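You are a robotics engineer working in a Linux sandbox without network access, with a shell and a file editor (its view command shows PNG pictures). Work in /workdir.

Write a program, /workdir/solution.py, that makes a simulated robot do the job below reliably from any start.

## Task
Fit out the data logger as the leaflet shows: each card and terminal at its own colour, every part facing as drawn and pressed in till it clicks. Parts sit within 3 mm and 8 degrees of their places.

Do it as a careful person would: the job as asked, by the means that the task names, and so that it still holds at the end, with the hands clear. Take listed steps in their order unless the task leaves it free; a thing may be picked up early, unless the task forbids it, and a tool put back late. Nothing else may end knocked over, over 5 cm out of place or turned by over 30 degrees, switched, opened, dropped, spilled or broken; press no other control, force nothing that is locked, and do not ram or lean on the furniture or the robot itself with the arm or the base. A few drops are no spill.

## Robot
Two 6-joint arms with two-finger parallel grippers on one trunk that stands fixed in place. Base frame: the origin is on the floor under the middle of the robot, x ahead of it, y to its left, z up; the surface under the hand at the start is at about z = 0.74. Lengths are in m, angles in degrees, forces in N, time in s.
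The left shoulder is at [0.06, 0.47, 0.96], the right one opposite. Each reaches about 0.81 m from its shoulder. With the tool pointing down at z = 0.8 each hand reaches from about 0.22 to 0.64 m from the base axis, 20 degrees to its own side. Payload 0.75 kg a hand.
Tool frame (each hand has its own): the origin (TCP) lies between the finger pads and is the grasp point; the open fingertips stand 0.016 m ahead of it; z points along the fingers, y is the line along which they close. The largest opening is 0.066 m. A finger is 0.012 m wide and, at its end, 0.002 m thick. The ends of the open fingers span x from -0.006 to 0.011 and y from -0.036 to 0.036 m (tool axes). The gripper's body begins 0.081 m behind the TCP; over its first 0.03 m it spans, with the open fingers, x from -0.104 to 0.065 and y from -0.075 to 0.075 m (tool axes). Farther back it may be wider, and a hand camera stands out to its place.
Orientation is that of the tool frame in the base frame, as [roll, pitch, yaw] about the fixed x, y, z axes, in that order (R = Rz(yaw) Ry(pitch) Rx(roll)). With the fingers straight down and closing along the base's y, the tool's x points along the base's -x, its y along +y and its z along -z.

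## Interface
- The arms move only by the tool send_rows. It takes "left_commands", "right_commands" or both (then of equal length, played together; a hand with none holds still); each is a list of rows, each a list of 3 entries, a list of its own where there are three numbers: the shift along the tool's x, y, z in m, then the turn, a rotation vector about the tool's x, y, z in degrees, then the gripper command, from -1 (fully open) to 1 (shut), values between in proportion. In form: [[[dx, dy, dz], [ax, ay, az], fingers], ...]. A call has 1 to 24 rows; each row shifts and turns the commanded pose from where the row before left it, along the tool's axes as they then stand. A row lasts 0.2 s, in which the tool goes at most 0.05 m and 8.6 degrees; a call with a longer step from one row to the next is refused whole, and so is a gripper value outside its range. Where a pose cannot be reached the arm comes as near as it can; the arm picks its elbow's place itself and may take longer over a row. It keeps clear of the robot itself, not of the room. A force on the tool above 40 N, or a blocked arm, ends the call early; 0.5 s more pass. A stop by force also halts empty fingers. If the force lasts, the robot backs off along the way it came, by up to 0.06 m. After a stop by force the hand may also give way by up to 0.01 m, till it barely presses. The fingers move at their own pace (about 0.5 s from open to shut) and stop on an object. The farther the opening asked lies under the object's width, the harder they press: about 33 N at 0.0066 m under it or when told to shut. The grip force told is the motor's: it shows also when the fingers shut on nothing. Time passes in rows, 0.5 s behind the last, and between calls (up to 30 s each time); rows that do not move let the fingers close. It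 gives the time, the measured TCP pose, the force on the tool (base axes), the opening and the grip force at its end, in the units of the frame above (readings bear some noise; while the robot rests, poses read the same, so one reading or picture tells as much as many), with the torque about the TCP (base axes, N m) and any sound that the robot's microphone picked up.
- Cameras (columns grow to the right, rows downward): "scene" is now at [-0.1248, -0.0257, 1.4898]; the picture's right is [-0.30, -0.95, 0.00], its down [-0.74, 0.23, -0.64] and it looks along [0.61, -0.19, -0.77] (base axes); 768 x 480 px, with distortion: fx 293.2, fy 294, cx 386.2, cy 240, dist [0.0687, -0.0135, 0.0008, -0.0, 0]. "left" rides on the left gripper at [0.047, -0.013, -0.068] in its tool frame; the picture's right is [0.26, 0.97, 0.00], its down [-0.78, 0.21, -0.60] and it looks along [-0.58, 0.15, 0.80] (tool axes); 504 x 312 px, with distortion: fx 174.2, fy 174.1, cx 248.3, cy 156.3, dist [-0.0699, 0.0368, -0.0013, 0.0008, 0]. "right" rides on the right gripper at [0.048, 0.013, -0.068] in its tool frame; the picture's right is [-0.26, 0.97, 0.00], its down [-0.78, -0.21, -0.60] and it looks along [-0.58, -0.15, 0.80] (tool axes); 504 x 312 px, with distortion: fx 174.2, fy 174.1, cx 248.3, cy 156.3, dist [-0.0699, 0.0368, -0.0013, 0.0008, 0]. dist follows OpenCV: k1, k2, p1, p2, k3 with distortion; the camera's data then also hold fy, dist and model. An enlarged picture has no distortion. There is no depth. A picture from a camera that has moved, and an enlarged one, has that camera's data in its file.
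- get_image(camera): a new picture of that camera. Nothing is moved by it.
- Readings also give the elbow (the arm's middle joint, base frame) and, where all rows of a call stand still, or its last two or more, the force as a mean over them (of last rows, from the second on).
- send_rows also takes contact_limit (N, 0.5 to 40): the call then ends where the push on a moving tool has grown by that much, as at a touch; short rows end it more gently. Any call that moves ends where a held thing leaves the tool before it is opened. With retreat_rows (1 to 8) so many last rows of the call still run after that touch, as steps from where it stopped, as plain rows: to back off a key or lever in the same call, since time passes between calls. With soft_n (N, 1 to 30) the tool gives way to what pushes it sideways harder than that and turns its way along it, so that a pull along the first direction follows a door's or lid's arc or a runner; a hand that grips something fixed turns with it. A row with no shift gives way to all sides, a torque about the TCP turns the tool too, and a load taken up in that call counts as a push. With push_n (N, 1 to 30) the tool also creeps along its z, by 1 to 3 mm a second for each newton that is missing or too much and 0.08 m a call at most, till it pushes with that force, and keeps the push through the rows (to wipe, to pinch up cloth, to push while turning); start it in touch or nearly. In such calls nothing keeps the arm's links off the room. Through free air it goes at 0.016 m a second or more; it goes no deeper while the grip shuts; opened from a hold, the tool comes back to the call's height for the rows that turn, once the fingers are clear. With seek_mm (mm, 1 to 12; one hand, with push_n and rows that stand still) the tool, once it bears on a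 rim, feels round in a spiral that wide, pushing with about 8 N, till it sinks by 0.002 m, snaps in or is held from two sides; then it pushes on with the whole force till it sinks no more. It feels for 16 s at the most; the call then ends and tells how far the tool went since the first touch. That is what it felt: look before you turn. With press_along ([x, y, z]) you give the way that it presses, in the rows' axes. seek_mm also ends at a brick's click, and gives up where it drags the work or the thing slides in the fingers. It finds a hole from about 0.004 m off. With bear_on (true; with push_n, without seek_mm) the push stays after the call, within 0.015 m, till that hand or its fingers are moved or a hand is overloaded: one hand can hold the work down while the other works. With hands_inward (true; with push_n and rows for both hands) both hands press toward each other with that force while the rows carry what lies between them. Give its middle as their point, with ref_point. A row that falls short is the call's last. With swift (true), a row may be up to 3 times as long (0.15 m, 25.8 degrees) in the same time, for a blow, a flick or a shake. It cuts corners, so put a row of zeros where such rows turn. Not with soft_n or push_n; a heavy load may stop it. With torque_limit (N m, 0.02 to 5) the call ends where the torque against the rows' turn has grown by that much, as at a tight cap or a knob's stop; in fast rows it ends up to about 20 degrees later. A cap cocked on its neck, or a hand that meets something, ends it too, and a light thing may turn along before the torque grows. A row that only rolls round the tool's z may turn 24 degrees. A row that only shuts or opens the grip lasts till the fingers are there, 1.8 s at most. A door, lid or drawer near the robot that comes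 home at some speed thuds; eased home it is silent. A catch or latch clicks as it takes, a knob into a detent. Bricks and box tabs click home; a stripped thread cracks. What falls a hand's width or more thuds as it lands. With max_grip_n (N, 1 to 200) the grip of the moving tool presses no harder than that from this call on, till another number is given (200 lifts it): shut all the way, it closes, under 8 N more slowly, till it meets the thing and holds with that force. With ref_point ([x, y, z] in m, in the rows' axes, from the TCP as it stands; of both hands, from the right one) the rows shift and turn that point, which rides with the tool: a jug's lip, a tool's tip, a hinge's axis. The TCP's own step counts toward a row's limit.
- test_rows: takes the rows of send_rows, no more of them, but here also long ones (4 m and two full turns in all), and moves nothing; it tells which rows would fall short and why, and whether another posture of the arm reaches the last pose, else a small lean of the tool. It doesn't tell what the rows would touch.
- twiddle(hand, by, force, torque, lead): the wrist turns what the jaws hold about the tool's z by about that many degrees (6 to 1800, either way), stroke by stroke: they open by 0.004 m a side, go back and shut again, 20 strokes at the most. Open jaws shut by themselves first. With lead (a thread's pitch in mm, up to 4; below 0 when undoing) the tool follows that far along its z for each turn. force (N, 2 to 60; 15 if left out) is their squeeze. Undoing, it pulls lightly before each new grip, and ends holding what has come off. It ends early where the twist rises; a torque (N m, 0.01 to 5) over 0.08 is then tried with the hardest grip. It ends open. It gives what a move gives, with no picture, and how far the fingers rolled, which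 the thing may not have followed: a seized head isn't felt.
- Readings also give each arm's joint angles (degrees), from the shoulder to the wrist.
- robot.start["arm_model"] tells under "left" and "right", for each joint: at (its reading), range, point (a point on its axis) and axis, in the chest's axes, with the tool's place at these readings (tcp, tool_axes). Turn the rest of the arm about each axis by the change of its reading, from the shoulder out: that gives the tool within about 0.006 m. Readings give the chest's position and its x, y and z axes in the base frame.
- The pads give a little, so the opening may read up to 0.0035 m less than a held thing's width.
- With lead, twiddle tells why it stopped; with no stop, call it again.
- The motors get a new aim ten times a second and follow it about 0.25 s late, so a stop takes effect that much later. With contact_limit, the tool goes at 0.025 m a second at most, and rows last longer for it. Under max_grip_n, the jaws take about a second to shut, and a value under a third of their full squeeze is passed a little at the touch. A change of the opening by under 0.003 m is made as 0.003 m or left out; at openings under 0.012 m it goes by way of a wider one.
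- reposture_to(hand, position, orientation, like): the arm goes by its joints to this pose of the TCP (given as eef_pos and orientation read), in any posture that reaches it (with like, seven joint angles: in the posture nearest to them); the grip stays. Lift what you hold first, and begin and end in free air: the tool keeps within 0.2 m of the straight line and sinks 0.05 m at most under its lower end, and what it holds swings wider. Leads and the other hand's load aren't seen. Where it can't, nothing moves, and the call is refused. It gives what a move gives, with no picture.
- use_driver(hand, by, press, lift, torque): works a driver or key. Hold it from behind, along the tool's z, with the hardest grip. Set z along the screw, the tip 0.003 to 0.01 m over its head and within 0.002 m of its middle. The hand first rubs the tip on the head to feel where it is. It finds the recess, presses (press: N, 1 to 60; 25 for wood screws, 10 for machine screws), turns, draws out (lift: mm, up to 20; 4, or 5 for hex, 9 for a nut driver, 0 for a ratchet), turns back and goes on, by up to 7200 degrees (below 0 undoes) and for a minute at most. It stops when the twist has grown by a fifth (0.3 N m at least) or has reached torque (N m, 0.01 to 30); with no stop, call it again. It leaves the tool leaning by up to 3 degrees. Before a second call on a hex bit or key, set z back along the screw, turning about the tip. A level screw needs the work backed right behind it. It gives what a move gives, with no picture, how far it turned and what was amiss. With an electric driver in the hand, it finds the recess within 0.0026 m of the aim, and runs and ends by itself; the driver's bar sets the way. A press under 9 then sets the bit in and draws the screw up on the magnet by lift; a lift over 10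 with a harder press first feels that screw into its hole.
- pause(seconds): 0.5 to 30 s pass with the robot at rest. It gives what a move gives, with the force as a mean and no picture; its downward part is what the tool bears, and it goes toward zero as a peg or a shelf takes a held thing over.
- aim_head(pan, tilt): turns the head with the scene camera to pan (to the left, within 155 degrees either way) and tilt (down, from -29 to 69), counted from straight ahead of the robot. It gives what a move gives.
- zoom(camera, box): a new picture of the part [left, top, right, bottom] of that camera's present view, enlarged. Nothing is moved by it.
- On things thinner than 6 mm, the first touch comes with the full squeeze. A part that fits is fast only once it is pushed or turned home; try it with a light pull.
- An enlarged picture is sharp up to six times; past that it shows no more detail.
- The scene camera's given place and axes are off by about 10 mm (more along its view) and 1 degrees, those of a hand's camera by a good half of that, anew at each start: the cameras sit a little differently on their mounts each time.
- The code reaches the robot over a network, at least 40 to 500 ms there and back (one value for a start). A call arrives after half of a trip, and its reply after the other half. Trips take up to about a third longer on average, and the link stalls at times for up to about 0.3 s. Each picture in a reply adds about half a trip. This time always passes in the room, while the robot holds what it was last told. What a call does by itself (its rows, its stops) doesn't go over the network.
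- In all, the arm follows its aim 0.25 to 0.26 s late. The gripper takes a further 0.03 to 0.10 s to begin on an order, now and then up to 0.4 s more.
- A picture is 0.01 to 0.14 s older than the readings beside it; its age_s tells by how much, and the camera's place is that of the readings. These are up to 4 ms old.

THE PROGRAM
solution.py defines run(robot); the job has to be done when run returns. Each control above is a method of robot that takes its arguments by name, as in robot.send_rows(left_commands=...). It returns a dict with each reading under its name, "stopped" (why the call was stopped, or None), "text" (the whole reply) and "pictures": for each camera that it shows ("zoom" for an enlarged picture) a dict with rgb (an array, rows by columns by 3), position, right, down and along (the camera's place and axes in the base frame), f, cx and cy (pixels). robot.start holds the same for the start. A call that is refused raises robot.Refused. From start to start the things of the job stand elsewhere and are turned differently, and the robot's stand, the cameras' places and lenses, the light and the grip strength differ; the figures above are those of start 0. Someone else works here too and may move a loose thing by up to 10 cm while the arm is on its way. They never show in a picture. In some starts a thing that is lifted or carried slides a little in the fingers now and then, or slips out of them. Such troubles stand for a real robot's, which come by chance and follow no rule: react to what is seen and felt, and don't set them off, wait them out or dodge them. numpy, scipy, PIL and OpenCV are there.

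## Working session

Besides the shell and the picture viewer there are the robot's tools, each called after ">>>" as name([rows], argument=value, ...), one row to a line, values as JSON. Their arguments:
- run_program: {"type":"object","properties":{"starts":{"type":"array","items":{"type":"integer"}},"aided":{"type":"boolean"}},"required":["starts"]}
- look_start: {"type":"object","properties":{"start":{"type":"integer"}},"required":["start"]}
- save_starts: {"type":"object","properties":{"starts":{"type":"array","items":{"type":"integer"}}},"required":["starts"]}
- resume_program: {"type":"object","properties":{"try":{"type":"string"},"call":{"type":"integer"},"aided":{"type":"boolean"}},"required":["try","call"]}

Start 0 reads:
t: 0.0
left_eef_pos: [0.3637, 0.6645, 0.9564]
left_orientation: [-179.2, -1.4, -179.9]
left_force: [-0.9, -0.4, 0.4]
left_torque: [0.05, -0.01, 0.0]
left_gripper_width: 0.0659
left_grasp_force: 0.1
left_joint angles: [-32.6, 4.5, 0.0, 104.6, -0.1, 72.5, -32.5]
left_elbow: [0.1299, 0.5151, 1.2538]
right_eef_pos: [0.4239, -0.2973, 1.0062]
right_orientation: [-179.6, -0.8, -179.8]
right_force: [-0.3, 0.6, -0.8]
right_torque: [0.0, 0.03, -0.01]
right_gripper_width: 0.0659
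right_grasp_force: 0.1
right_joint angles: [25.4, 9.6, 0.0, 88.1, 0.0, 83.2, 25.2]
right_elbow: [0.1579, -0.423, 1.246]
chest position: [-0.0002, -0.0001, 0.9599]
chest axes: [[1.0, 0.0, 0.0], [0.0, 1.0, 0.0], [0.0, 0.0, 1.0]]
head pan, tilt: [-17.4, 50.5]
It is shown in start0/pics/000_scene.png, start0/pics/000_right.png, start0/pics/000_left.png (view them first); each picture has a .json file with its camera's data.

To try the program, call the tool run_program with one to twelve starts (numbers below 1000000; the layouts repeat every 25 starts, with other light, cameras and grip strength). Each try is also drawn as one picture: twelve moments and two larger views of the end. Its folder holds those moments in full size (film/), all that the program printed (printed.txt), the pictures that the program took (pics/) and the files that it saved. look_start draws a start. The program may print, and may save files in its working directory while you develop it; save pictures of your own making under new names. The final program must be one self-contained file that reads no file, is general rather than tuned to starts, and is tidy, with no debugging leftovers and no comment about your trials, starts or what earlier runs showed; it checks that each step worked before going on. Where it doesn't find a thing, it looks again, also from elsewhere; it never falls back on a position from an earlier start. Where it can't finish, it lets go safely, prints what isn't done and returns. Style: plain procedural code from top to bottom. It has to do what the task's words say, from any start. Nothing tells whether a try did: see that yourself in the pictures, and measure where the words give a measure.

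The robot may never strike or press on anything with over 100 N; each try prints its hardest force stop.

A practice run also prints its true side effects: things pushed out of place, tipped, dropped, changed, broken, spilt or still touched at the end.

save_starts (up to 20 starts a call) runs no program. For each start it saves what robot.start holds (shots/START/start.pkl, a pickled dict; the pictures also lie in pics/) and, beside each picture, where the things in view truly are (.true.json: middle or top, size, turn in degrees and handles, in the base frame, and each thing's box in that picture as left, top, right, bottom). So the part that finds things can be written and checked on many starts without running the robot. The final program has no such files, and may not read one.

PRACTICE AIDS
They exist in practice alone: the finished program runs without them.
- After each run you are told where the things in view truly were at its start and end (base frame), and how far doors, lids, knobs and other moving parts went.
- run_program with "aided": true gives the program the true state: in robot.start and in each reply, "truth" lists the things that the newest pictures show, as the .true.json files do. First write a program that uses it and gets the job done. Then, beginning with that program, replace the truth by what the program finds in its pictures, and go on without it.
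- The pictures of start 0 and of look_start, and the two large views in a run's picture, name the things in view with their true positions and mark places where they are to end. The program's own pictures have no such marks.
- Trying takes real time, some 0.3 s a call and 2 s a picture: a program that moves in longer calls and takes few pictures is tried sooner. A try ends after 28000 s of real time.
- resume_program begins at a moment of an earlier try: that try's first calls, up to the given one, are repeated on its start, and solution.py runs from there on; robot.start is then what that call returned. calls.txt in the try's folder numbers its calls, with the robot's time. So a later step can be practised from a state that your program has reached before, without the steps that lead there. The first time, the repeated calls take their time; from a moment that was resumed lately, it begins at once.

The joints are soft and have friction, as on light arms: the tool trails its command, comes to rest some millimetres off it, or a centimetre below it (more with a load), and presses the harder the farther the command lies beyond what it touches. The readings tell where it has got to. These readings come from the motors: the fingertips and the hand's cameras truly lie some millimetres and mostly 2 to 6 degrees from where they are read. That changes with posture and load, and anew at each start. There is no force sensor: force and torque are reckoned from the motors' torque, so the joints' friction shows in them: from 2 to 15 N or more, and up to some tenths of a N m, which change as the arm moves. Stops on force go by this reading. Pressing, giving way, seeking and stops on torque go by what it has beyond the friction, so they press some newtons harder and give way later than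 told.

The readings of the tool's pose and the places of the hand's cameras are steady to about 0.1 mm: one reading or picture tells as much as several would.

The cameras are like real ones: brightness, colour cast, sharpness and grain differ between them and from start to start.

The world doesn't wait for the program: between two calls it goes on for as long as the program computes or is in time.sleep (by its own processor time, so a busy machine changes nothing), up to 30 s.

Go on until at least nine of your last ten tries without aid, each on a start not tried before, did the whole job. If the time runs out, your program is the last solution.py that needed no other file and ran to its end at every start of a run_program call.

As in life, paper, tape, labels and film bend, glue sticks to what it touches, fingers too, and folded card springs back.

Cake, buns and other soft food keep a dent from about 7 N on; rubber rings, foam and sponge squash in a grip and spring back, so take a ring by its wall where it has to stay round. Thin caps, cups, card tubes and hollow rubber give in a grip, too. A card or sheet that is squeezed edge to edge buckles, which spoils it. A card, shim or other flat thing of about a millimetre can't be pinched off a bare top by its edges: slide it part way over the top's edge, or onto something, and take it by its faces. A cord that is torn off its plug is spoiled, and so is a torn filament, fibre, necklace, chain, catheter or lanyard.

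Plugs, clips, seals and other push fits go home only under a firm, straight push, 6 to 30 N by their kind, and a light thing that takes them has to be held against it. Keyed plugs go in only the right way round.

```bash
cd /workdir; ls -laR . | head -50; cat start0/pics/*.json; nproc; free -g; python3 -V; pip list 2>/dev/null
```

```text
.:
total 16
drwxr-xr-x  4 agent agent 4096 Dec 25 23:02 .
drwxr-xr-x 22 root  root  4096 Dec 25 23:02 ..
drwxr-xr-x  2 agent agent 4096 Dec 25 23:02 pics
drwxr-xr-x  3 agent agent 4096 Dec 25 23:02 start0

./pics:
total 8
drwxr-xr-x 2 agent agent 4096 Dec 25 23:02 .
drwxr-xr-x 4 agent agent 4096 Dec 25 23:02 ..

./start0:
total 12
drwxr-xr-x 3 agent agent 4096 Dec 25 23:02 .
drwxr-xr-x 4 agent agent 4096 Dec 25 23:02 ..
drwxr-xr-x 2 agent agent 4096 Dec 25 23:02 pics

./start0/pics:
total 836
drwxr-xr-x 2 agent agent   4096 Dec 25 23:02 .
drwxr-xr-x 3 agent agent   4096 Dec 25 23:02 ..
-rw-r--r-- 1 agent agent    276 Jan  1  1970 000_left.json
-rw-r--r-- 1 agent agent 202745 Jan  1  1970 000_left.png
-rw-r--r-- 1 agent agent    280 Jan  1  1970 000_right.json
-rw-r--r-- 1 agent agent 211042 Jan  1  1970 000_right.png
-rw-r--r-- 1 agent agent    276 Jan  1  1970 000_scene.json
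-rw-r--r-- 1 agent agent 415184 Jan  1  1970 000_scene.png
{"position": [0.3175, 0.6523, 1.0253], "right": [-0.2577, 0.9662, -0.0068], "down": [0.79, 0.2147, 0.5743], "along": [0.5563, 0.1426, -0.8187], "f": 174.2, "cx": 248.3, "cy": 156.3, "fy": 174.1, "dist": [-0.0699, 0.0368, -0.0013, 0.0008, 0], "model": "radial", "age_s": 0.141}{"position": [0.3784, -0.2851, 1.0743], "right": [0.2536, 0.9673, -0.0095], "down": [0.7847, -0.1999, 0.5867], "along": [0.5656, -0.1562, -0.8098], "f": 174.2, "cx": 248.3, "cy": 156.3, "fy": 174.1, "dist": [-0.0699, 0.0368, -0.0013, 0.0008, 0], "model": "radial", "age_s": 0.124}{"position": [-0.1248, -0.0257, 1.4898], "right": [-0.2982, -0.9545, 0.0], "down": [-0.7369, 0.2302, -0.6356], "along": [0.6067, -0.1896, -0.772], "f": 293.2, "cx": 386.2, "cy": 240.0, "fy": 294.0, "dist": [0.0687, -0.0135, 0.0008, -0.0, 0], "model": "radial", "age_s": 0.119}2
               total        used        free      shared  buff/cache   available
Mem:               3           0           3           0           0           3
Swap:              0           0           0
Python 3.13.15
```

View /workdir/start0/pics/000_scene.png

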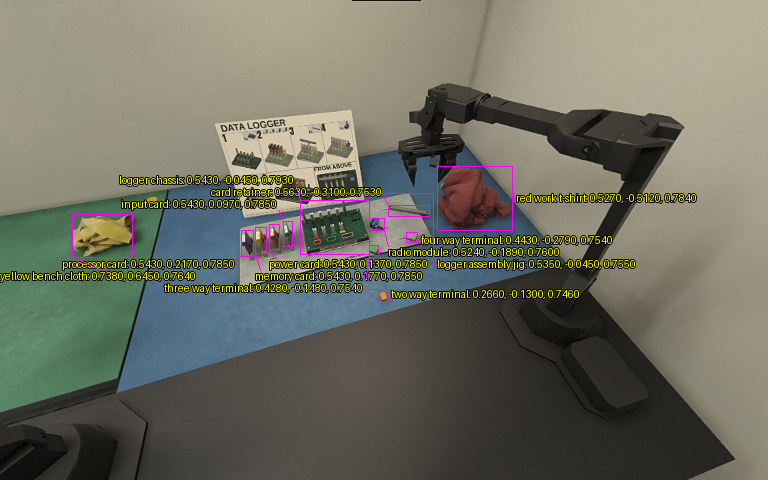

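View /workdir/start0/pics/000_right.png

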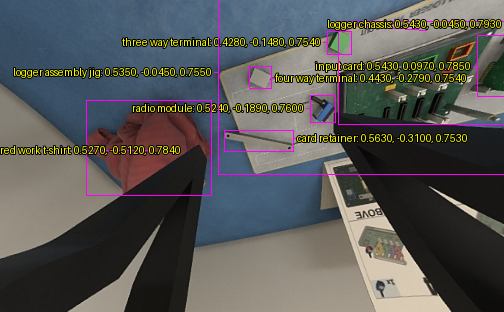

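View /workdir/start0/pics/000_left.png

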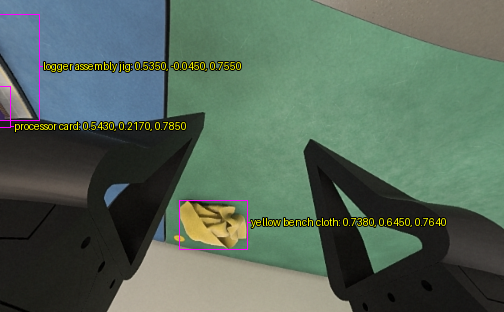

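>>> save_starts(starts=[0,1,2,3,4,5,6,7,8,9,10,11])

```text
shots/0: start.pkl, pics/000_scene.true.json, pics/000_right.true.json, pics/000_left.true.json
shots/1: start.pkl, pics/000_scene.true.json, pics/000_right.true.json, pics/000_left.true.json
shots/2: start.pkl, pics/000_scene.true.json, pics/000_right.true.json, pics/000_left.true.json
shots/3: start.pkl, pics/000_scene.true.json, pics/000_right.true.json, pics/000_left.true.json
shots/4: start.pkl, pics/000_scene.true.json, pics/000_right.true.json, pics/000_left.true.json
shots/5: start.pkl, pics/000_scene.true.json, pics/000_right.true.json, pics/000_left.true.json
shots/6: start.pkl, pics/000_scene.true.json, pics/000_right.true.json, pics/000_left.true.json
shots/7: start.pkl, pics/000_scene.true.json, pics/000_right.true.json, pics/000_left.true.json
shots/8: start.pkl, pics/000_scene.true.json, pics/000_right.true.json, pics/000_left.true.json
shots/9: start.pkl, pics/000_scene.true.json, pics/000_right.true.json, pics/000_left.true.json
shots/10: start.pkl, pics/000_scene.true.json, pics/000_right.true.json, pics/000_left.true.json
shots/11: start.pkl, pics/000_scene.true.json, pics/000_right.true.json, pics/000_left.true.json
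```

>>> look_start(start=1)

```text
t: 0.0
left_eef_pos: [0.3308, 0.1242, 1.0375]
left_orientation: [179.2, -0.5, 179.9]
left_force: [-1.2, -0.7, 0.6]
left_torque: [-0.01, 0.03, 0.0]
left_gripper_width: 0.0661
left_grasp_force: 0.0
left_joint angles: [52.0, 16.6, 0.0, 72.1, 0.0, 92.2, 51.8]
left_elbow: [0.1479, 0.3579, 1.2299]
right_eef_pos: [0.3438, -0.2372, 1.0826]
right_orientation: [-179.4, -0.6, -179.8]
right_force: [-0.1, -0.4, 0.0]
right_torque: [0.03, -0.02, -0.02]
right_gripper_width: 0.0661
right_grasp_force: 0.1
right_joint angles: [39.4, 2.2, 0.0, 83.1, 0.0, 95.6, 39.2]
right_elbow: [0.1151, -0.425, 1.2582]
chest position: [-0.0001, -0.0001, 0.9601]
chest axes: [[1.0, 0.0004, 0.0], [-0.0004, 1.0, 0.0], [0.0, 0.0, 1.0]]
head pan, tilt: [3.2, 56.4]
pictures: runs/002_start1/pics/000_scene.png, runs/002_start1/pics/000_right.png, runs/002_start1/pics/000_left.png
```

```bash
cd /workdir; cat shots/0/pics/000_scene.true.json; echo; python3 -c "
import pickle
d=pickle.load(open('shots/0/start.pkl','rb'))
for k,v in d.items():
    if k=='pictures':
        for c,p in v.items(): print(c,{a:(b.shape if hasattr(b,'shape') else b) for a,b in p.items()})
    else: print(k,repr(v))
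"; python3 -c "import cv2,scipy,numpy,PIL;print(cv2.__version__,scipy.__version__,numpy.__version__,PIL.__version__)"; python3 -c "import matplotlib"; ls shots/0/pics
```

```text
{"time_s": 0.0, "things": [{"name": "power card", "centre": [0.543, 0.137, 0.785], "size": [0.014, 0.07, 0.074], "yaw": -90.0, "tilt": 0, "foot_top_z": [0.748, 0.822], "box": [269, 224, 279, 249]}, {"name": "processor card", "centre": [0.543, 0.217, 0.785], "size": [0.014, 0.07, 0.074], "yaw": -90.0, "tilt": 0, "foot_top_z": [0.748, 0.822], "box": [241, 230, 253, 256]}, {"name": "input card", "centre": [0.543, 0.097, 0.785], "size": [0.014, 0.07, 0.074], "yaw": -90.0, "tilt": 0, "foot_top_z": [0.748, 0.822], "box": [283, 221, 292, 246]}, {"name": "memory card", "centre": [0.543, 0.177, 0.785], "size": [0.014, 0.07, 0.074], "yaw": -90.0, "tilt": 0, "foot_top_z": [0.748, 0.822], "box": [255, 227, 266, 253]}, {"name": "card retainer", "centre": [0.563, -0.31, 0.753], "size": [0.146, 0.014, 0.01], "yaw": -121.0, "tilt": 0, "foot_top_z": [0.748, 0.758], "box": [388, 205, 429, 216]}, {"name": "radio module", "centre": [0.524, -0.189, 0.76], "size": [0.024, 0.036, 0.049], "yaw": 52.0, "tilt": 90, "foot_top_z": [0.748, 0.772], "box": [369, 218, 384, 230]}, {"name": "two way terminal", "centre": [0.266, -0.13, 0.746], "size": [0.015, 0.012, 0.023], "yaw": -87.0, "tilt": 90, "foot_top_z": [0.74, 0.752], "box": [379, 291, 387, 301]}, {"name": "three way terminal", "centre": [0.428, -0.148, 0.754], "size": [0.022, 0.012, 0.023], "yaw": 142.0, "tilt": 90, "foot_top_z": [0.748, 0.76], "box": [369, 245, 378, 255]}, {"name": "four way terminal", "centre": [0.443, -0.279, 0.754], "size": [0.03, 0.012, 0.023], "yaw": 50.0, "tilt": 90, "foot_top_z": [0.748, 0.76], "box": [406, 232, 417, 242]}, {"name": "red work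 t-shirt", "centre": [0.527, -0.512, 0.784], "corners": [[0.438, -0.441, 0.743], [0.461, -0.657, 0.747], [0.636, -0.584, 0.75], [0.59, -0.437, 0.802]], "top_z": 0.884, "own_corners": [[0.433, -0.52, 0.743], [0.537, -0.494, 0.742], [0.446, -0.637, 0.752], [0.459, -0.453, 0.741]], "lies_open": 0.12, "neck": [0.636, -0.544, 0.744], "box": [437, 166, 512, 230]}, {"name": "logger chassis", "centre": [0.543, -0.045, 0.793], "size": [0.2, 0.136, 0.09], "yaw": -90.0, "tilt": 0, "foot_top_z": [0.748, 0.837], "box": [300, 200, 369, 254]}, {"name": "logger assembly jig", "centre": [0.535, -0.045, 0.755], "size": [0.6, 0.24, 0.03], "yaw": -90.0, "tilt": 0, "foot_top_z": [0.74, 0.77], "box": [239, 193, 433, 289]}, {"name": "yellow bench cloth", "centre": [0.738, 0.645, 0.764], "corners": [[0.672, 0.691, 0.743], [0.679, 0.571, 0.754], [0.807, 0.585, 0.761], [0.803, 0.756, 0.741]], "top_z": 0.818, "own_corners": [[0.802, 0.673, 0.742], [0.807, 0.585, 0.761], [0.679, 0.571, 0.754], [0.803, 0.756, 0.741]], "lies_open": 0.17, "box": [72, 214, 132, 257]}]}
stopped None
text 't: 0.0\nleft_eef_pos: [0.3637, 0.6645, 0.9564]\nleft_orientation: [-179.2, -1.4, -179.9]\nleft_force: [-0.9, -0.4, 0.4]\nleft_torque: [0.05, -0.01, 0.0]\nleft_gripper_width: 0.0659\nleft_grasp_force: 0.1\nleft_joint angles: [-32.6, 4.5, 0.0, 104.6, -0.1, 72.5, -32.5]\nleft_elbow: [0.1299, 0.5151, 1.2538]\nright_eef_pos: [0.4239, -0.2973, 1.0062]\nright_orientation: [-179.6, -0.8, -179.8]\nright_force: [-0.3, 0.6, -0.8]\nright_torque: [0.0, 0.03, -0.01]\nright_gripper_width: 0.0659\nright_grasp_force: 0.1\nright_joint angles: [25.4, 9.6, 0.0, 88.1, 0.0, 83.2, 25.2]\nright_elbow: [0.1579, -0.423, 1.246]\nchest position: [-0.0002, -0.0001, 0.9599]\nchest axes: [[1.0, 0.0, 0.0], [0.0, 1.0, 0.0], [0.0, 0.0, 1.0]]\nhead pan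, tilt: [-17.4, 50.5]'
t 0.0
left_eef_pos [0.3637, 0.6645, 0.9564]
left_orientation [-179.2, -1.4, -179.9]
left_force [-0.9, -0.4, 0.4]
left_torque [0.05, -0.01, 0.0]
left_gripper_width 0.0659
left_grasp_force 0.1
left_joint angles [-32.6, 4.5, 0.0, 104.6, -0.1, 72.5, -32.5]
left_elbow [0.1299, 0.5151, 1.2538]
right_eef_pos [0.4239, -0.2973, 1.0062]
right_orientation [-179.6, -0.8, -179.8]
right_force [-0.3, 0.6, -0.8]
right_torque [0.0, 0.03, -0.01]
right_gripper_width 0.0659
right_grasp_force 0.1
right_joint angles [25.4, 9.6, 0.0, 88.1, 0.0, 83.2, 25.2]
right_elbow [0.1579, -0.423, 1.246]
chest position [-0.0002, -0.0001, 0.9599]
chest axes [[1.0, 0.0, 0.0], [0.0, 1.0, 0.0], [0.0, 0.0, 1.0]]
head pan, tilt [-17.4, 50.5]
scene {'position': (3,), 'right': (3,), 'down': (3,), 'along': (3,), 'f': 293.2, 'cx': 386.2, 'cy': 240.0, 'fy': 294.0, 'dist': (5,), 'model': 'radial', 'age_s': 0.119, 'rgb': (480, 768, 3)}
right {'position': (3,), 'right': (3,), 'down': (3,), 'along': (3,), 'f': 174.2, 'cx': 248.3, 'cy': 156.3, 'fy': 174.1, 'dist': (5,), 'model': 'radial', 'age_s': 0.124, 'rgb': (312, 504, 3)}
left {'position': (3,), 'right': (3,), 'down': (3,), 'along': (3,), 'f': 174.2, 'cx': 248.3, 'cy': 156.3, 'fy': 174.1, 'dist': (5,), 'model': 'radial', 'age_s': 0.141, 'rgb': (312, 504, 3)}
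arm_model {'left': {'at': [-32.59, 4.52, 0.0, 104.64, -0.08, 72.51, -32.48], 'range': [[-175.0, 175.0], [-104.0, 70.0], [0.0, 0.0], [2.0, 178.0], [-175.0, 175.0], [-105.0, 126.0], [-175.0, 175.0]], 'point': [[0.06, 0.47, -0.048], [0.06, 0.47, 0.0], [0.06, 0.47, 0.0], [0.1299, 0.5147, 0.2944], [0.2891, 0.6165, 0.2287], [0.3687, 0.6674, 0.1959], [0.366, 0.6658, 0.0912]], 'axis': [[0.0, 0.0, -1.0], [-0.5387, 0.8425, 0.0], [0.0, 0.0, 0.0], [-0.5387, 0.8425, 0.0], [-0.7959, -0.5088, 0.3282], [-0.5383, 0.8428, 0.0013], [0.0252, 0.0146, 0.9996]], 'slides': [False, False, False, False, False, False, False], 'tcp': [0.3637, 0.6645, -0.0037], 'tool_axes': [[-0.9997, -0.0022, 0.0245], [-0.0026, 0.9999, -0.0145], [-0.0245, -0.0146, -0.9996]]}, 'right': {'at': [25.39, 9.55, 0.0, 88.13, 0.0, 83.23, 25.15], 'range': [[-175.0, 175.0], [-104.0, 70.0], [0.0, 0.0], [2.0, 178.0], [-175.0, 175.0], [-105.0, 126.0], [-175.0, 175.0]], 'point': [[0.06, -0.47, -0.0481], [0.06, -0.47, 0.0], [0.06, -0.47, 0.0], [0.158, -0.4235, 0.286], [0.3371, -0.3385, 0.2592], [0.4266, -0.296, 0.2458], [0.4251, -0.2967, 0.1411]], 'axis': [[0.0, 0.0, 1.0], [-0.4287, 0.9034, 0.0], [0.0, 0.0, 0.0], [-0.4287, 0.9034, 0.0], [0.8953, 0.4249, -0.1338], [-0.4287, 0.9034, 0.0], [-0.0145, -0.0068, -0.9999]], 'slides': [False, False, False, False, False, False, False], 'tcp': [0.4238, -0.2974, 0.0461], 'tool_axes': [[-0.9999, -0.0032, 0.0137], [-0.0033, 1.0, -0.0068], [-0.0137, -0.0068, -0.9999]]}}
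4.12.0 1.16.1 2.3.5 12.3.0
000_left.json
000_left.png
000_left.true.json
000_right.json
000_right.png
000_right.true.json
000_scene.json
000_scene.png
000_scene.true.jsonTraceback (most recent call last):
  File "<string>", line 1, in <module>
    import matplotlib
ModuleNotFoundError: No module named 'matplotlib'
```

View /workdir/runs/002_start1/pics/000_scene.png

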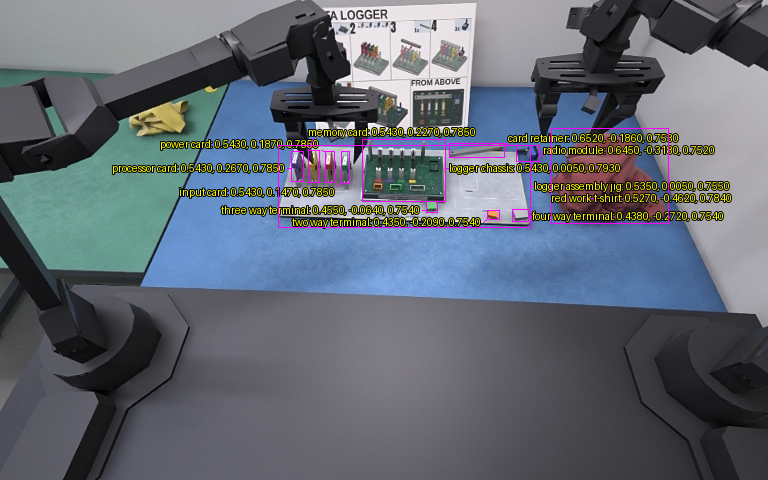

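```bash
cd /workdir; cat > solution.py <<'EOF'
import numpy as np, cv2
def run(robot):
    p=robot.start['pictures']['scene']
    def proj(P):
        d=np.array(P)-p['position']
        x,y,z=d@p['right'],d@p['down'],d@p['along']
        return p['cx']+p['f']*x/z,p['cy']+p['f']*y/z
    tr=robot.start['truth']
    print(tr)
    c=[t for t in tr if t['name']=='logger chassis'][0]['centre']
    for dx,dy,z,w in [(0.22,0,0.85,180),(0.24,0.1,0.9,90),(0.24,-0.1,0.9,90),(0.2,0.1,0.8,90),(0.2,-0.1,0.8,90),(0,0,0.78,110),(0,0.2,0.78,100),(0,-0.2,0.76,120)]:
        u,v=proj([c[0]+dx,c[1]+dy,z])
        r=robot.zoom(camera='scene',box=[int(u-w/2),int(v-w*.33),int(u+w/2),int(v+w*.33)])
        q=r['pictures']['zoom']
        print(r['text'],{a:(b.shape if hasattr(b,'shape') and a=='rgb' else b) for a,b in q.items()})
EOF
for s in 0 1 2 3 4 5 6 7 8 9 10 11; do python3 - <<EOF
import json
t=json.load(open('shots/$s/pics/000_scene.true.json'))
c=json.load(open('shots/$s/pics/000_scene.json'))
print($s,c['position'],c['f'],c['dist'])
for x in t['things']: print('   ',x['name'],x['centre'],x.get('yaw'),x.get('tilt'),x.get('size'))
EOF
done
```

```text
0 [-0.1248, -0.0257, 1.4898] 293.2 [0.0687, -0.0135, 0.0008, -0.0, 0]
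    power card [0.543, 0.137, 0.785] -90.0 0 [0.014, 0.07, 0.074]
    processor card [0.543, 0.217, 0.785] -90.0 0 [0.014, 0.07, 0.074]
    input card [0.543, 0.097, 0.785] -90.0 0 [0.014, 0.07, 0.074]
    memory card [0.543, 0.177, 0.785] -90.0 0 [0.014, 0.07, 0.074]
    card retainer [0.563, -0.31, 0.753] -121.0 0 [0.146, 0.014, 0.01]
    radio module [0.524, -0.189, 0.76] 52.0 90 [0.024, 0.036, 0.049]
    two way terminal [0.266, -0.13, 0.746] -87.0 90 [0.015, 0.012, 0.023]
    three way terminal [0.428, -0.148, 0.754] 142.0 90 [0.022, 0.012, 0.023]
    four way terminal [0.443, -0.279, 0.754] 50.0 90 [0.03, 0.012, 0.023]
    red work t-shirt [0.527, -0.512, 0.784] None None None
    logger chassis [0.543, -0.045, 0.793] -90.0 0 [0.2, 0.136, 0.09]
    logger assembly jig [0.535, -0.045, 0.755] -90.0 0 [0.6, 0.24, 0.03]
    yellow bench cloth [0.738, 0.645, 0.764] None None None
1 [-0.1281, 0.0043, 1.4814] 384.2 [0.0687, -0.0135, 0.0008, -0.0, 0]
    power card [0.543, 0.187, 0.785] -90.0 0 [0.014, 0.07, 0.074]
    processor card [0.543, 0.267, 0.785] -90.0 0 [0.014, 0.07, 0.074]
    input card [0.543, 0.147, 0.785] -90.0 0 [0.014, 0.07, 0.074]
    memory card [0.543, 0.227, 0.785] -90.0 0 [0.014, 0.07, 0.074]
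    card retainer [0.652, -0.186, 0.753] -77.0 0 [0.146, 0.014, 0.01]
    radio module [0.645, -0.318, 0.752] -79.0 90 [0.024, 0.036, 0.049]
    two way terminal [0.435, -0.209, 0.754] -17.0 90 [0.015, 0.012, 0.023]
    three way terminal [0.455, -0.064, 0.754] -84.0 90 [0.022, 0.012, 0.023]
    four way terminal [0.438, -0.272, 0.754] 99.0 90 [0.03, 0.012, 0.023]
    logger chassis [0.543, 0.005, 0.793] -90.0 0 [0.2, 0.136, 0.09]
    logger assembly jig [0.535, 0.005, 0.755] -90.0 0 [0.6, 0.24, 0.03]
    red work t-shirt [0.527, -0.462, 0.784] None None None
2 [-0.1249, 0.0198, 1.4876] 378.9 [0.0687, -0.0135, 0.0008, -0.0, 0]
    power card [0.543, 0.187, 0.785] -90.0 0 [0.014, 0.07, 0.074]
    processor card [0.543, 0.267, 0.785] -90.0 0 [0.014, 0.07, 0.074]
    input card [0.543, 0.147, 0.785] -90.0 0 [0.014, 0.07, 0.074]
    memory card [0.543, 0.227, 0.785] -90.0 0 [0.014, 0.07, 0.074]
    card retainer [0.643, -0.235, 0.753] 178.0 0 [0.146, 0.014, 0.01]
    radio module [0.435, 0.116, 0.76] -34.0 90 [0.024, 0.036, 0.049]
    two way terminal [0.456, -0.119, 0.754] -101.0 90 [0.015, 0.012, 0.023]
    three way terminal [0.421, -0.092, 0.754] 76.0 90 [0.022, 0.012, 0.023]
    four way terminal [0.458, -0.236, 0.754] -73.0 90 [0.03, 0.012, 0.023]
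    red work t-shirt [0.527, -0.462, 0.784] None None None
    logger chassis [0.543, 0.005, 0.793] -90.0 0 [0.2, 0.136, 0.09]
    logger assembly jig [0.535, 0.005, 0.755] -90.0 0 [0.6, 0.24, 0.03]
3 [-0.1111, -0.0035, 1.5053] 360.1 [0.0687, -0.0135, 0.0008, -0.0, 0]
    power card [0.543, 0.137, 0.785] -90.0 0 [0.014, 0.07, 0.074]
    processor card [0.543, 0.217, 0.785] -90.0 0 [0.014, 0.07, 0.074]
    input card [0.543, 0.097, 0.785] -90.0 0 [0.014, 0.07, 0.074]
    memory card [0.543, 0.177, 0.785] -90.0 0 [0.014, 0.07, 0.074]
    card retainer [0.597, -0.302, 0.753] -153.0 0 [0.146, 0.014, 0.01]
    radio module [0.683, -0.072, 0.764] 4.0 0 [0.024, 0.036, 0.049]
    two way terminal [0.453, -0.251, 0.754] 16.0 90 [0.015, 0.012, 0.023]
    three way terminal [0.423, -0.215, 0.754] -102.0 90 [0.022, 0.012, 0.023]
    four way terminal [0.43, -0.334, 0.754] -45.0 90 [0.03, 0.012, 0.023]
    red work t-shirt [0.527, -0.512, 0.784] None None None
    logger chassis [0.543, -0.045, 0.793] -90.0 0 [0.2, 0.136, 0.09]
    logger assembly jig [0.535, -0.045, 0.755] -90.0 0 [0.6, 0.24, 0.03]
4 [-0.1133, -0.0133, 1.5029] 386.0 [0.0687, -0.0135, 0.0008, -0.0, 0]
    power card [0.543, 0.187, 0.785] -90.0 0 [0.014, 0.07, 0.074]
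    processor card [0.543, 0.267, 0.785] -90.0 0 [0.014, 0.07, 0.074]
    input card [0.543, 0.147, 0.785] -90.0 0 [0.014, 0.07, 0.074]
    memory card [0.543, 0.227, 0.785] -90.0 0 [0.014, 0.07, 0.074]
    card retainer [0.595, -0.227, 0.753] -38.0 0 [0.146, 0.014, 0.01]
    radio module [0.392, 0.098, 0.764] 160.0 0 [0.024, 0.036, 0.049]
    two way terminal [0.448, -0.211, 0.754] -112.0 90 [0.015, 0.012, 0.023]
    three way terminal [0.418, -0.129, 0.754] 56.0 90 [0.022, 0.012, 0.023]
    four way terminal [0.431, -0.265, 0.754] -175.0 90 [0.03, 0.012, 0.023]
    logger chassis [0.543, 0.005, 0.793] -90.0 0 [0.2, 0.136, 0.09]
    logger assembly jig [0.535, 0.005, 0.755] -90.0 0 [0.6, 0.24, 0.03]
5 [-0.1132, 0.015, 1.5036] 324.8 [0.0687, -0.0135, 0.0008, -0.0, 0]
    power card [0.543, 0.137, 0.785] -90.0 0 [0.014, 0.07, 0.074]
    processor card [0.543, 0.217, 0.785] -90.0 0 [0.014, 0.07, 0.074]
    input card [0.543, 0.097, 0.785] -90.0 0 [0.014, 0.07, 0.074]
    memory card [0.543, 0.177, 0.785] -90.0 0 [0.014, 0.07, 0.074]
    card retainer [0.666, -0.269, 0.75] 100.0 16 [0.146, 0.014, 0.01]
    radio module [0.52, -0.282, 0.76] 178.0 90 [0.024, 0.036, 0.049]
    two way terminal [0.398, -0.217, 0.747] -39.0 90 [0.015, 0.012, 0.023]
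    three way terminal [0.436, -0.146, 0.754] 179.0 90 [0.022, 0.012, 0.023]
    four way terminal [0.34, -0.211, 0.746] 88.0 90 [0.03, 0.012, 0.023]
    logger chassis [0.543, -0.045, 0.793] -90.0 0 [0.2, 0.136, 0.09]
    logger assembly jig [0.535, -0.045, 0.755] -90.0 0 [0.6, 0.24, 0.03]
    red work t-shirt [0.527, -0.512, 0.784] None None None
6 [-0.1115, -0.0123, 1.506] 304.5 [0.0687, -0.0135, 0.0008, -0.0, 0]
    power card [0.543, 0.187, 0.785] -90.0 0 [0.014, 0.07, 0.074]
    processor card [0.543, 0.267, 0.785] -90.0 0 [0.014, 0.07, 0.074]
    input card [0.543, 0.147, 0.785] -90.0 0 [0.014, 0.07, 0.074]
    memory card [0.543, 0.227, 0.785] -90.0 0 [0.014, 0.07, 0.074]
    card retainer [0.632, -0.267, 0.753] -12.0 0 [0.146, 0.014, 0.01]
    radio module [0.416, 0.094, 0.76] -81.0 90 [0.024, 0.036, 0.049]
    two way terminal [0.456, -0.129, 0.754] -94.0 90 [0.015, 0.012, 0.023]
    three way terminal [0.427, -0.078, 0.754] 66.0 90 [0.022, 0.012, 0.023]
    four way terminal [0.511, -0.242, 0.754] 18.0 90 [0.03, 0.012, 0.023]
    logger chassis [0.543, 0.005, 0.793] -90.0 0 [0.2, 0.136, 0.09]
    logger assembly jig [0.535, 0.005, 0.755] -90.0 0 [0.6, 0.24, 0.03]
7 [-0.1138, -0.0246, 1.5064] 385.8 [0.0687, -0.0135, 0.0008, -0.0, 0]
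    power card [0.543, 0.087, 0.785] -90.0 0 [0.014, 0.07, 0.074]
    processor card [0.543, 0.167, 0.785] -90.0 0 [0.014, 0.07, 0.074]
    input card [0.543, 0.047, 0.785] -90.0 0 [0.014, 0.07, 0.074]
    memory card [0.543, 0.127, 0.785] -90.0 0 [0.014, 0.07, 0.074]
    card retainer [0.535, -0.362, 0.753] 88.0 0 [0.146, 0.014, 0.01]
    radio module [0.565, -0.238, 0.76] 56.0 90 [0.024, 0.036, 0.049]
    two way terminal [0.449, -0.347, 0.754] 19.0 90 [0.015, 0.012, 0.023]
    three way terminal [0.505, -0.264, 0.754] -70.0 90 [0.022, 0.012, 0.023]
    four way terminal [0.404, -0.391, 0.751] 68.0 73 [0.03, 0.012, 0.023]
    red work t-shirt [0.527, -0.562, 0.784] None None None
    logger chassis [0.543, -0.095, 0.793] -90.0 0 [0.2, 0.136, 0.09]
    logger assembly jig [0.535, -0.095, 0.755] -90.0 0 [0.6, 0.24, 0.03]
8 [-0.1147, -0.0176, 1.5016] 311.8 [0.0687, -0.0135, 0.0008, -0.0, 0]
    power card [0.543, 0.137, 0.785] -90.0 0 [0.014, 0.07, 0.074]
    processor card [0.543, 0.217, 0.785] -90.0 0 [0.014, 0.07, 0.074]
    input card [0.543, 0.097, 0.785] -90.0 0 [0.014, 0.07, 0.074]
    memory card [0.543, 0.177, 0.785] -90.0 0 [0.014, 0.07, 0.074]
    card retainer [0.585, -0.195, 0.753] 164.0 0 [0.146, 0.014, 0.01]
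    radio module [0.67, -0.278, 0.752] 45.0 90 [0.024, 0.036, 0.049]
    two way terminal [0.515, -0.291, 0.754] -13.0 90 [0.015, 0.012, 0.023]
    three way terminal [0.365, -0.165, 0.746] -106.0 90 [0.022, 0.012, 0.023]
    four way terminal [0.398, -0.309, 0.75] -21.0 94 [0.03, 0.012, 0.023]
    logger chassis [0.543, -0.045, 0.793] -90.0 0 [0.2, 0.136, 0.09]
    logger assembly jig [0.535, -0.045, 0.755] -90.0 0 [0.6, 0.24, 0.03]
    red work t-shirt [0.527, -0.512, 0.784] None None None
9 [-0.1276, 0.0071, 1.4821] 344.0 [0.0687, -0.0135, 0.0008, -0.0, 0]
    power card [0.543, 0.187, 0.785] -90.0 0 [0.014, 0.07, 0.074]
    processor card [0.543, 0.267, 0.785] -90.0 0 [0.014, 0.07, 0.074]
    input card [0.543, 0.147, 0.785] -90.0 0 [0.014, 0.07, 0.074]
    memory card [0.543, 0.227, 0.785] -90.0 0 [0.014, 0.07, 0.074]
    card retainer [0.603, -0.265, 0.753] 104.0 0 [0.146, 0.014, 0.01]
    radio module [0.513, -0.186, 0.76] -43.0 90 [0.024, 0.036, 0.049]
    two way terminal [0.367, -0.264, 0.746] 80.0 90 [0.015, 0.012, 0.023]
    three way terminal [0.431, -0.152, 0.754] 144.0 90 [0.022, 0.012, 0.023]
    four way terminal [0.456, -0.275, 0.754] -22.0 90 [0.03, 0.012, 0.023]
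    red work t-shirt [0.527, -0.462, 0.784] None None None
    logger chassis [0.543, 0.005, 0.793] -90.0 0 [0.2, 0.136, 0.09]
    logger assembly jig [0.535, 0.005, 0.755] -90.0 0 [0.6, 0.24, 0.03]
10 [-0.131, -0.0128, 1.4793] 330.4 [0.0687, -0.0135, 0.0008, -0.0, 0]
    power card [0.543, 0.187, 0.785] -90.0 0 [0.014, 0.07, 0.074]
    processor card [0.543, 0.267, 0.785] -90.0 0 [0.014, 0.07, 0.074]
    input card [0.543, 0.147, 0.785] -90.0 0 [0.014, 0.07, 0.074]
    memory card [0.543, 0.227, 0.785] -90.0 0 [0.014, 0.07, 0.074]
    card retainer [0.528, -0.284, 0.753] -102.0 0 [0.146, 0.014, 0.01]
    radio module [0.436, 0.091, 0.76] 88.0 90 [0.024, 0.036, 0.049]
    two way terminal [0.427, -0.245, 0.754] 66.0 90 [0.015, 0.012, 0.023]
    three way terminal [0.501, -0.124, 0.754] -64.0 90 [0.022, 0.012, 0.023]
    four way terminal [0.467, -0.282, 0.754] -23.0 90 [0.03, 0.012, 0.023]
    red work t-shirt [0.527, -0.462, 0.784] None None None
    logger chassis [0.543, 0.005, 0.793] -90.0 0 [0.2, 0.136, 0.09]
    logger assembly jig [0.535, 0.005, 0.755] -90.0 0 [0.6, 0.24, 0.03]
11 [-0.1338, -0.0186, 1.4778] 347.1 [0.0687, -0.0135, 0.0008, -0.0, 0]
    power card [0.543, 0.187, 0.785] -90.0 0 [0.014, 0.07, 0.074]
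    processor card [0.543, 0.267, 0.785] -90.0 0 [0.014, 0.07, 0.074]
    input card [0.543, 0.147, 0.785] -90.0 0 [0.014, 0.07, 0.074]
    memory card [0.543, 0.227, 0.785] -90.0 0 [0.014, 0.07, 0.074]
    card retainer [0.552, -0.238, 0.753] -26.0 0 [0.146, 0.014, 0.01]
    radio module [0.409, 0.118, 0.76] 142.0 90 [0.024, 0.036, 0.049]
    two way terminal [0.457, -0.128, 0.754] -122.0 90 [0.015, 0.012, 0.023]
    three way terminal [0.421, -0.043, 0.754] 119.0 90 [0.022, 0.012, 0.023]
    four way terminal [0.405, -0.241, 0.751] -177.0 91 [0.03, 0.012, 0.023]
    logger chassis [0.543, 0.005, 0.793] -90.0 0 [0.2, 0.136, 0.09]
    logger assembly jig [0.535, 0.005, 0.755] -90.0 0 [0.6, 0.24, 0.03]
    red work t-shirt [0.527, -0.462, 0.784] None None None
```

>>> run_program(starts=[0], aided=true)

```text
start 0: the program ran to its end; ended at 3 s after 8 calls; force stops 0; side effects: none; picture: runs/003_start0/film.png
truly, at the start (base frame, m): power card middle [0.543, 0.137, 0.785], turned -90.0 degrees; processor card middle [0.543, 0.217, 0.785], turned -90.0 degrees; input card middle [0.543, 0.097, 0.785], turned -90.0 degrees; memory card middle [0.543, 0.177, 0.785], turned -90.0 degrees; card retainer middle [0.563, -0.31, 0.753], turned -121.0 degrees; radio module middle [0.524, -0.189, 0.76], turned 52.0 degrees; two way terminal middle [0.266, -0.13, 0.746], turned -87.0 degrees; three way terminal middle [0.428, -0.148, 0.754], turned 142.0 degrees; four way terminal middle [0.443, -0.279, 0.754], turned 50.0 degrees; red work t-shirt middle [0.527, -0.512, 0.784], its own corners (two of the hem, then the upper outer ends) [[0.433, -0.52, 0.743], [0.537, -0.494, 0.742], [0.446, -0.637, 0.752], [0.459, -0.453, 0.741]], the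 middle of its top edge [0.636, -0.544, 0.744], 12% lying open; logger chassis middle [0.543, -0.045, 0.793], turned -90.0 degrees; logger assembly jig middle [0.535, -0.045, 0.755], turned -90.0 degrees; yellow bench cloth middle [0.738, 0.645, 0.764], its own corners [[0.802, 0.673, 0.742], [0.807, 0.585, 0.761], [0.679, 0.571, 0.754], [0.803, 0.756, 0.741]], 17% lying open
truly, at the end (base frame, m): power card middle [0.543, 0.137, 0.785], turned -90.0 degrees; processor card middle [0.543, 0.217, 0.785], turned -90.0 degrees; input card middle [0.543, 0.097, 0.785], turned -90.0 degrees; memory card middle [0.543, 0.177, 0.785], turned -90.0 degrees; card retainer middle [0.563, -0.31, 0.753], turned -121.0 degrees; radio module middle [0.524, -0.189, 0.76], turned 52.0 degrees; two way terminal middle [0.266, -0.13, 0.746], turned -87.0 degrees; three way terminal middle [0.428, -0.148, 0.754], turned 142.0 degrees; four way terminal middle [0.443, -0.279, 0.754], turned 50.0 degrees; red work t-shirt middle [0.527, -0.512, 0.784], its own corners (two of the hem, then the upper outer ends) [[0.433, -0.52, 0.743], [0.537, -0.494, 0.742], [0.446, -0.637, 0.752], [0.459, -0.453, 0.741]], the middle of its top edge [0.636, -0.544, 0.744], 12% lying open; logger chassis middle [0.543, -0.045, 0.793], turned -90.0 degrees; logger assembly jig middle [0.535, -0.045, 0.755], turned -90.0 degrees; yellow bench cloth middle [0.738, 0.645, 0.764], its own corners [[0.802, 0.673, 0.742], [0.807, 0.585, 0.761], [0.679, 0.571, 0.754], [0.803, 0.756, 0.741]], 17% lying open
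.754], [0.803, 0.756, 0.741]], 'lies_open': 0.17}]
4.09 times; it has an f, cx and cy of its own {'position': array([-0.1248, -0.0257,  1.4898]), 'right': array([-0.2983, -0.9545,  0.    ]), 'down': array([-0.7369,  0.2303, -0.6356]), 'along': array([ 0.6067, -0.1896, -0.772 ]), 'f': 1199.3, 'cx': 665.0, 'cy': 528.1, 'age_s': 0.112, 'rgb': (480, 768, 3)}
8.07 times; it has an f, cx and cy of its own {'position': array([-0.1248, -0.0257,  1.4898]), 'right': array([-0.2982, -0.9545,  0.    ]), 'down': array([-0.7369,  0.2302, -0.6356]), 'along': array([ 0.6067, -0.1896, -0.772 ]), 'f': 2367.4, 'cx': 1204.0, 'cy': 892.1, 'age_s': 0.14, 'rgb': (480, 768, 3)}
8.12 times; it has an f, cx and cy of its own {'position': array([-0.1248, -0.0257,  1.4898]), 'right': array([-0.2982, -0.9545,  0.    ]), 'down': array([-0.7369,  0.2302, -0.6356]), 'along': array([ 0.6067, -0.1896, -0.772 ]), 'f': 2379.8, 'cx': 747.7, 'cy': 977.4, 'age_s': 0.124, 'rgb': (480, 768, 3)}
8.18 times; it has an f, cx and cy of its own {'position': array([-0.1248, -0.0257,  1.4898]), 'right': array([-0.2982, -0.9545,  0.    ]), 'down': array([-0.7369,  0.2302, -0.6356]), 'along': array([ 0.6067, -0.1896, -0.772 ]), 'f': 2398.5, 'cx': 1153.0, 'cy': 656.9, 'age_s': 0.125, 'rgb': (480, 768, 3)}
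8.20 times; it has an f, cx and cy of its own {'position': array([-0.1248, -0.0257,  1.4898]), 'right': array([-0.2982, -0.9545,  0.    ]), 'down': array([-0.7369,  0.2302, -0.6356]), 'along': array([ 0.6067, -0.1896, -0.772 ]), 'f': 2404.8, 'cx': 711.7, 'cy': 748.3, 'age_s': 0.13, 'rgb': (480, 768, 3)}
6.60 times; it has an f, cx and cy of its own {'position': array([-0.1248, -0.0257,  1.4898]), 'right': array([-0.2982, -0.9545,  0.    ]), 'down': array([-0.7369,  0.2302, -0.6356]), 'along': array([ 0.6067, -0.1896, -0.772 ]), 'f': 1936.1, 'cx': 751.8, 'cy': 335.0, 'age_s': 0.124, 'rgb': (480, 768, 3)}
7.33 times; it has an f, cx and cy of its own {'position': array([-0.1248, -0.0257,  1.4898]), 'right': array([-0.2982, -0.9545,  0.    ]), 'down': array([-0.7369,  0.2302, -0.6356]), 'along': array([ 0.6067, -0.1896, -0.772 ]), 'f': 2147.7, 'cx': 1243.2, 'cy': 240.2, 'age_s': 0.118, 'rgb': (480, 768, 3)}
6.11 times; it has an f, cx and cy of its own {'position': array([-0.1248, -0.0257,  1.4898]), 'right': array([-0.2982, -0.9545,  0.    ]), 'down': array([-0.7369,  0.2302, -0.6356]), 'along': array([ 0.6067, -0.1896, -0.772 ]), 'f': 1790.1, 'cx': 366.9, 'cy': 382.6, 'age_s': 0.136, 'rgb': (480, 768, 3)}
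```

```bash
cd /workdir; ls -R runs/003_start0; cat runs/003_start0/calls.txt
```

```text
runs/003_start0:
calls.txt
film
film.png
pics
printed.txt
solution.py

runs/003_start0/film:
00_0s.png
01_0s.png
02_0s.png
03_0s.png
04_0s.png
05_0s.png
06_3s.png
07_3s.png
08_3s.png
09_3s.png
10_3s.png
11_3s.png

runs/003_start0/pics:
000_left.json
000_left.png
000_right.json
000_right.png
000_scene.json
000_scene.png
001_zoom.json
001_zoom.png
002_zoom.json
002_zoom.png
003_zoom.json
003_zoom.png
004_zoom.json
004_zoom.png
005_zoom.json
005_zoom.png
006_zoom.json
006_zoom.png
007_zoom.json
007_zoom.png
008_zoom.json
008_zoom.png
1 0.2 s zoom
2 0.5 s zoom
3 0.9 s zoom
4 1.3 s zoom
5 1.6 s zoom
6 2.0 s zoom
7 2.4 s zoom
8 2.7 s zoom
```

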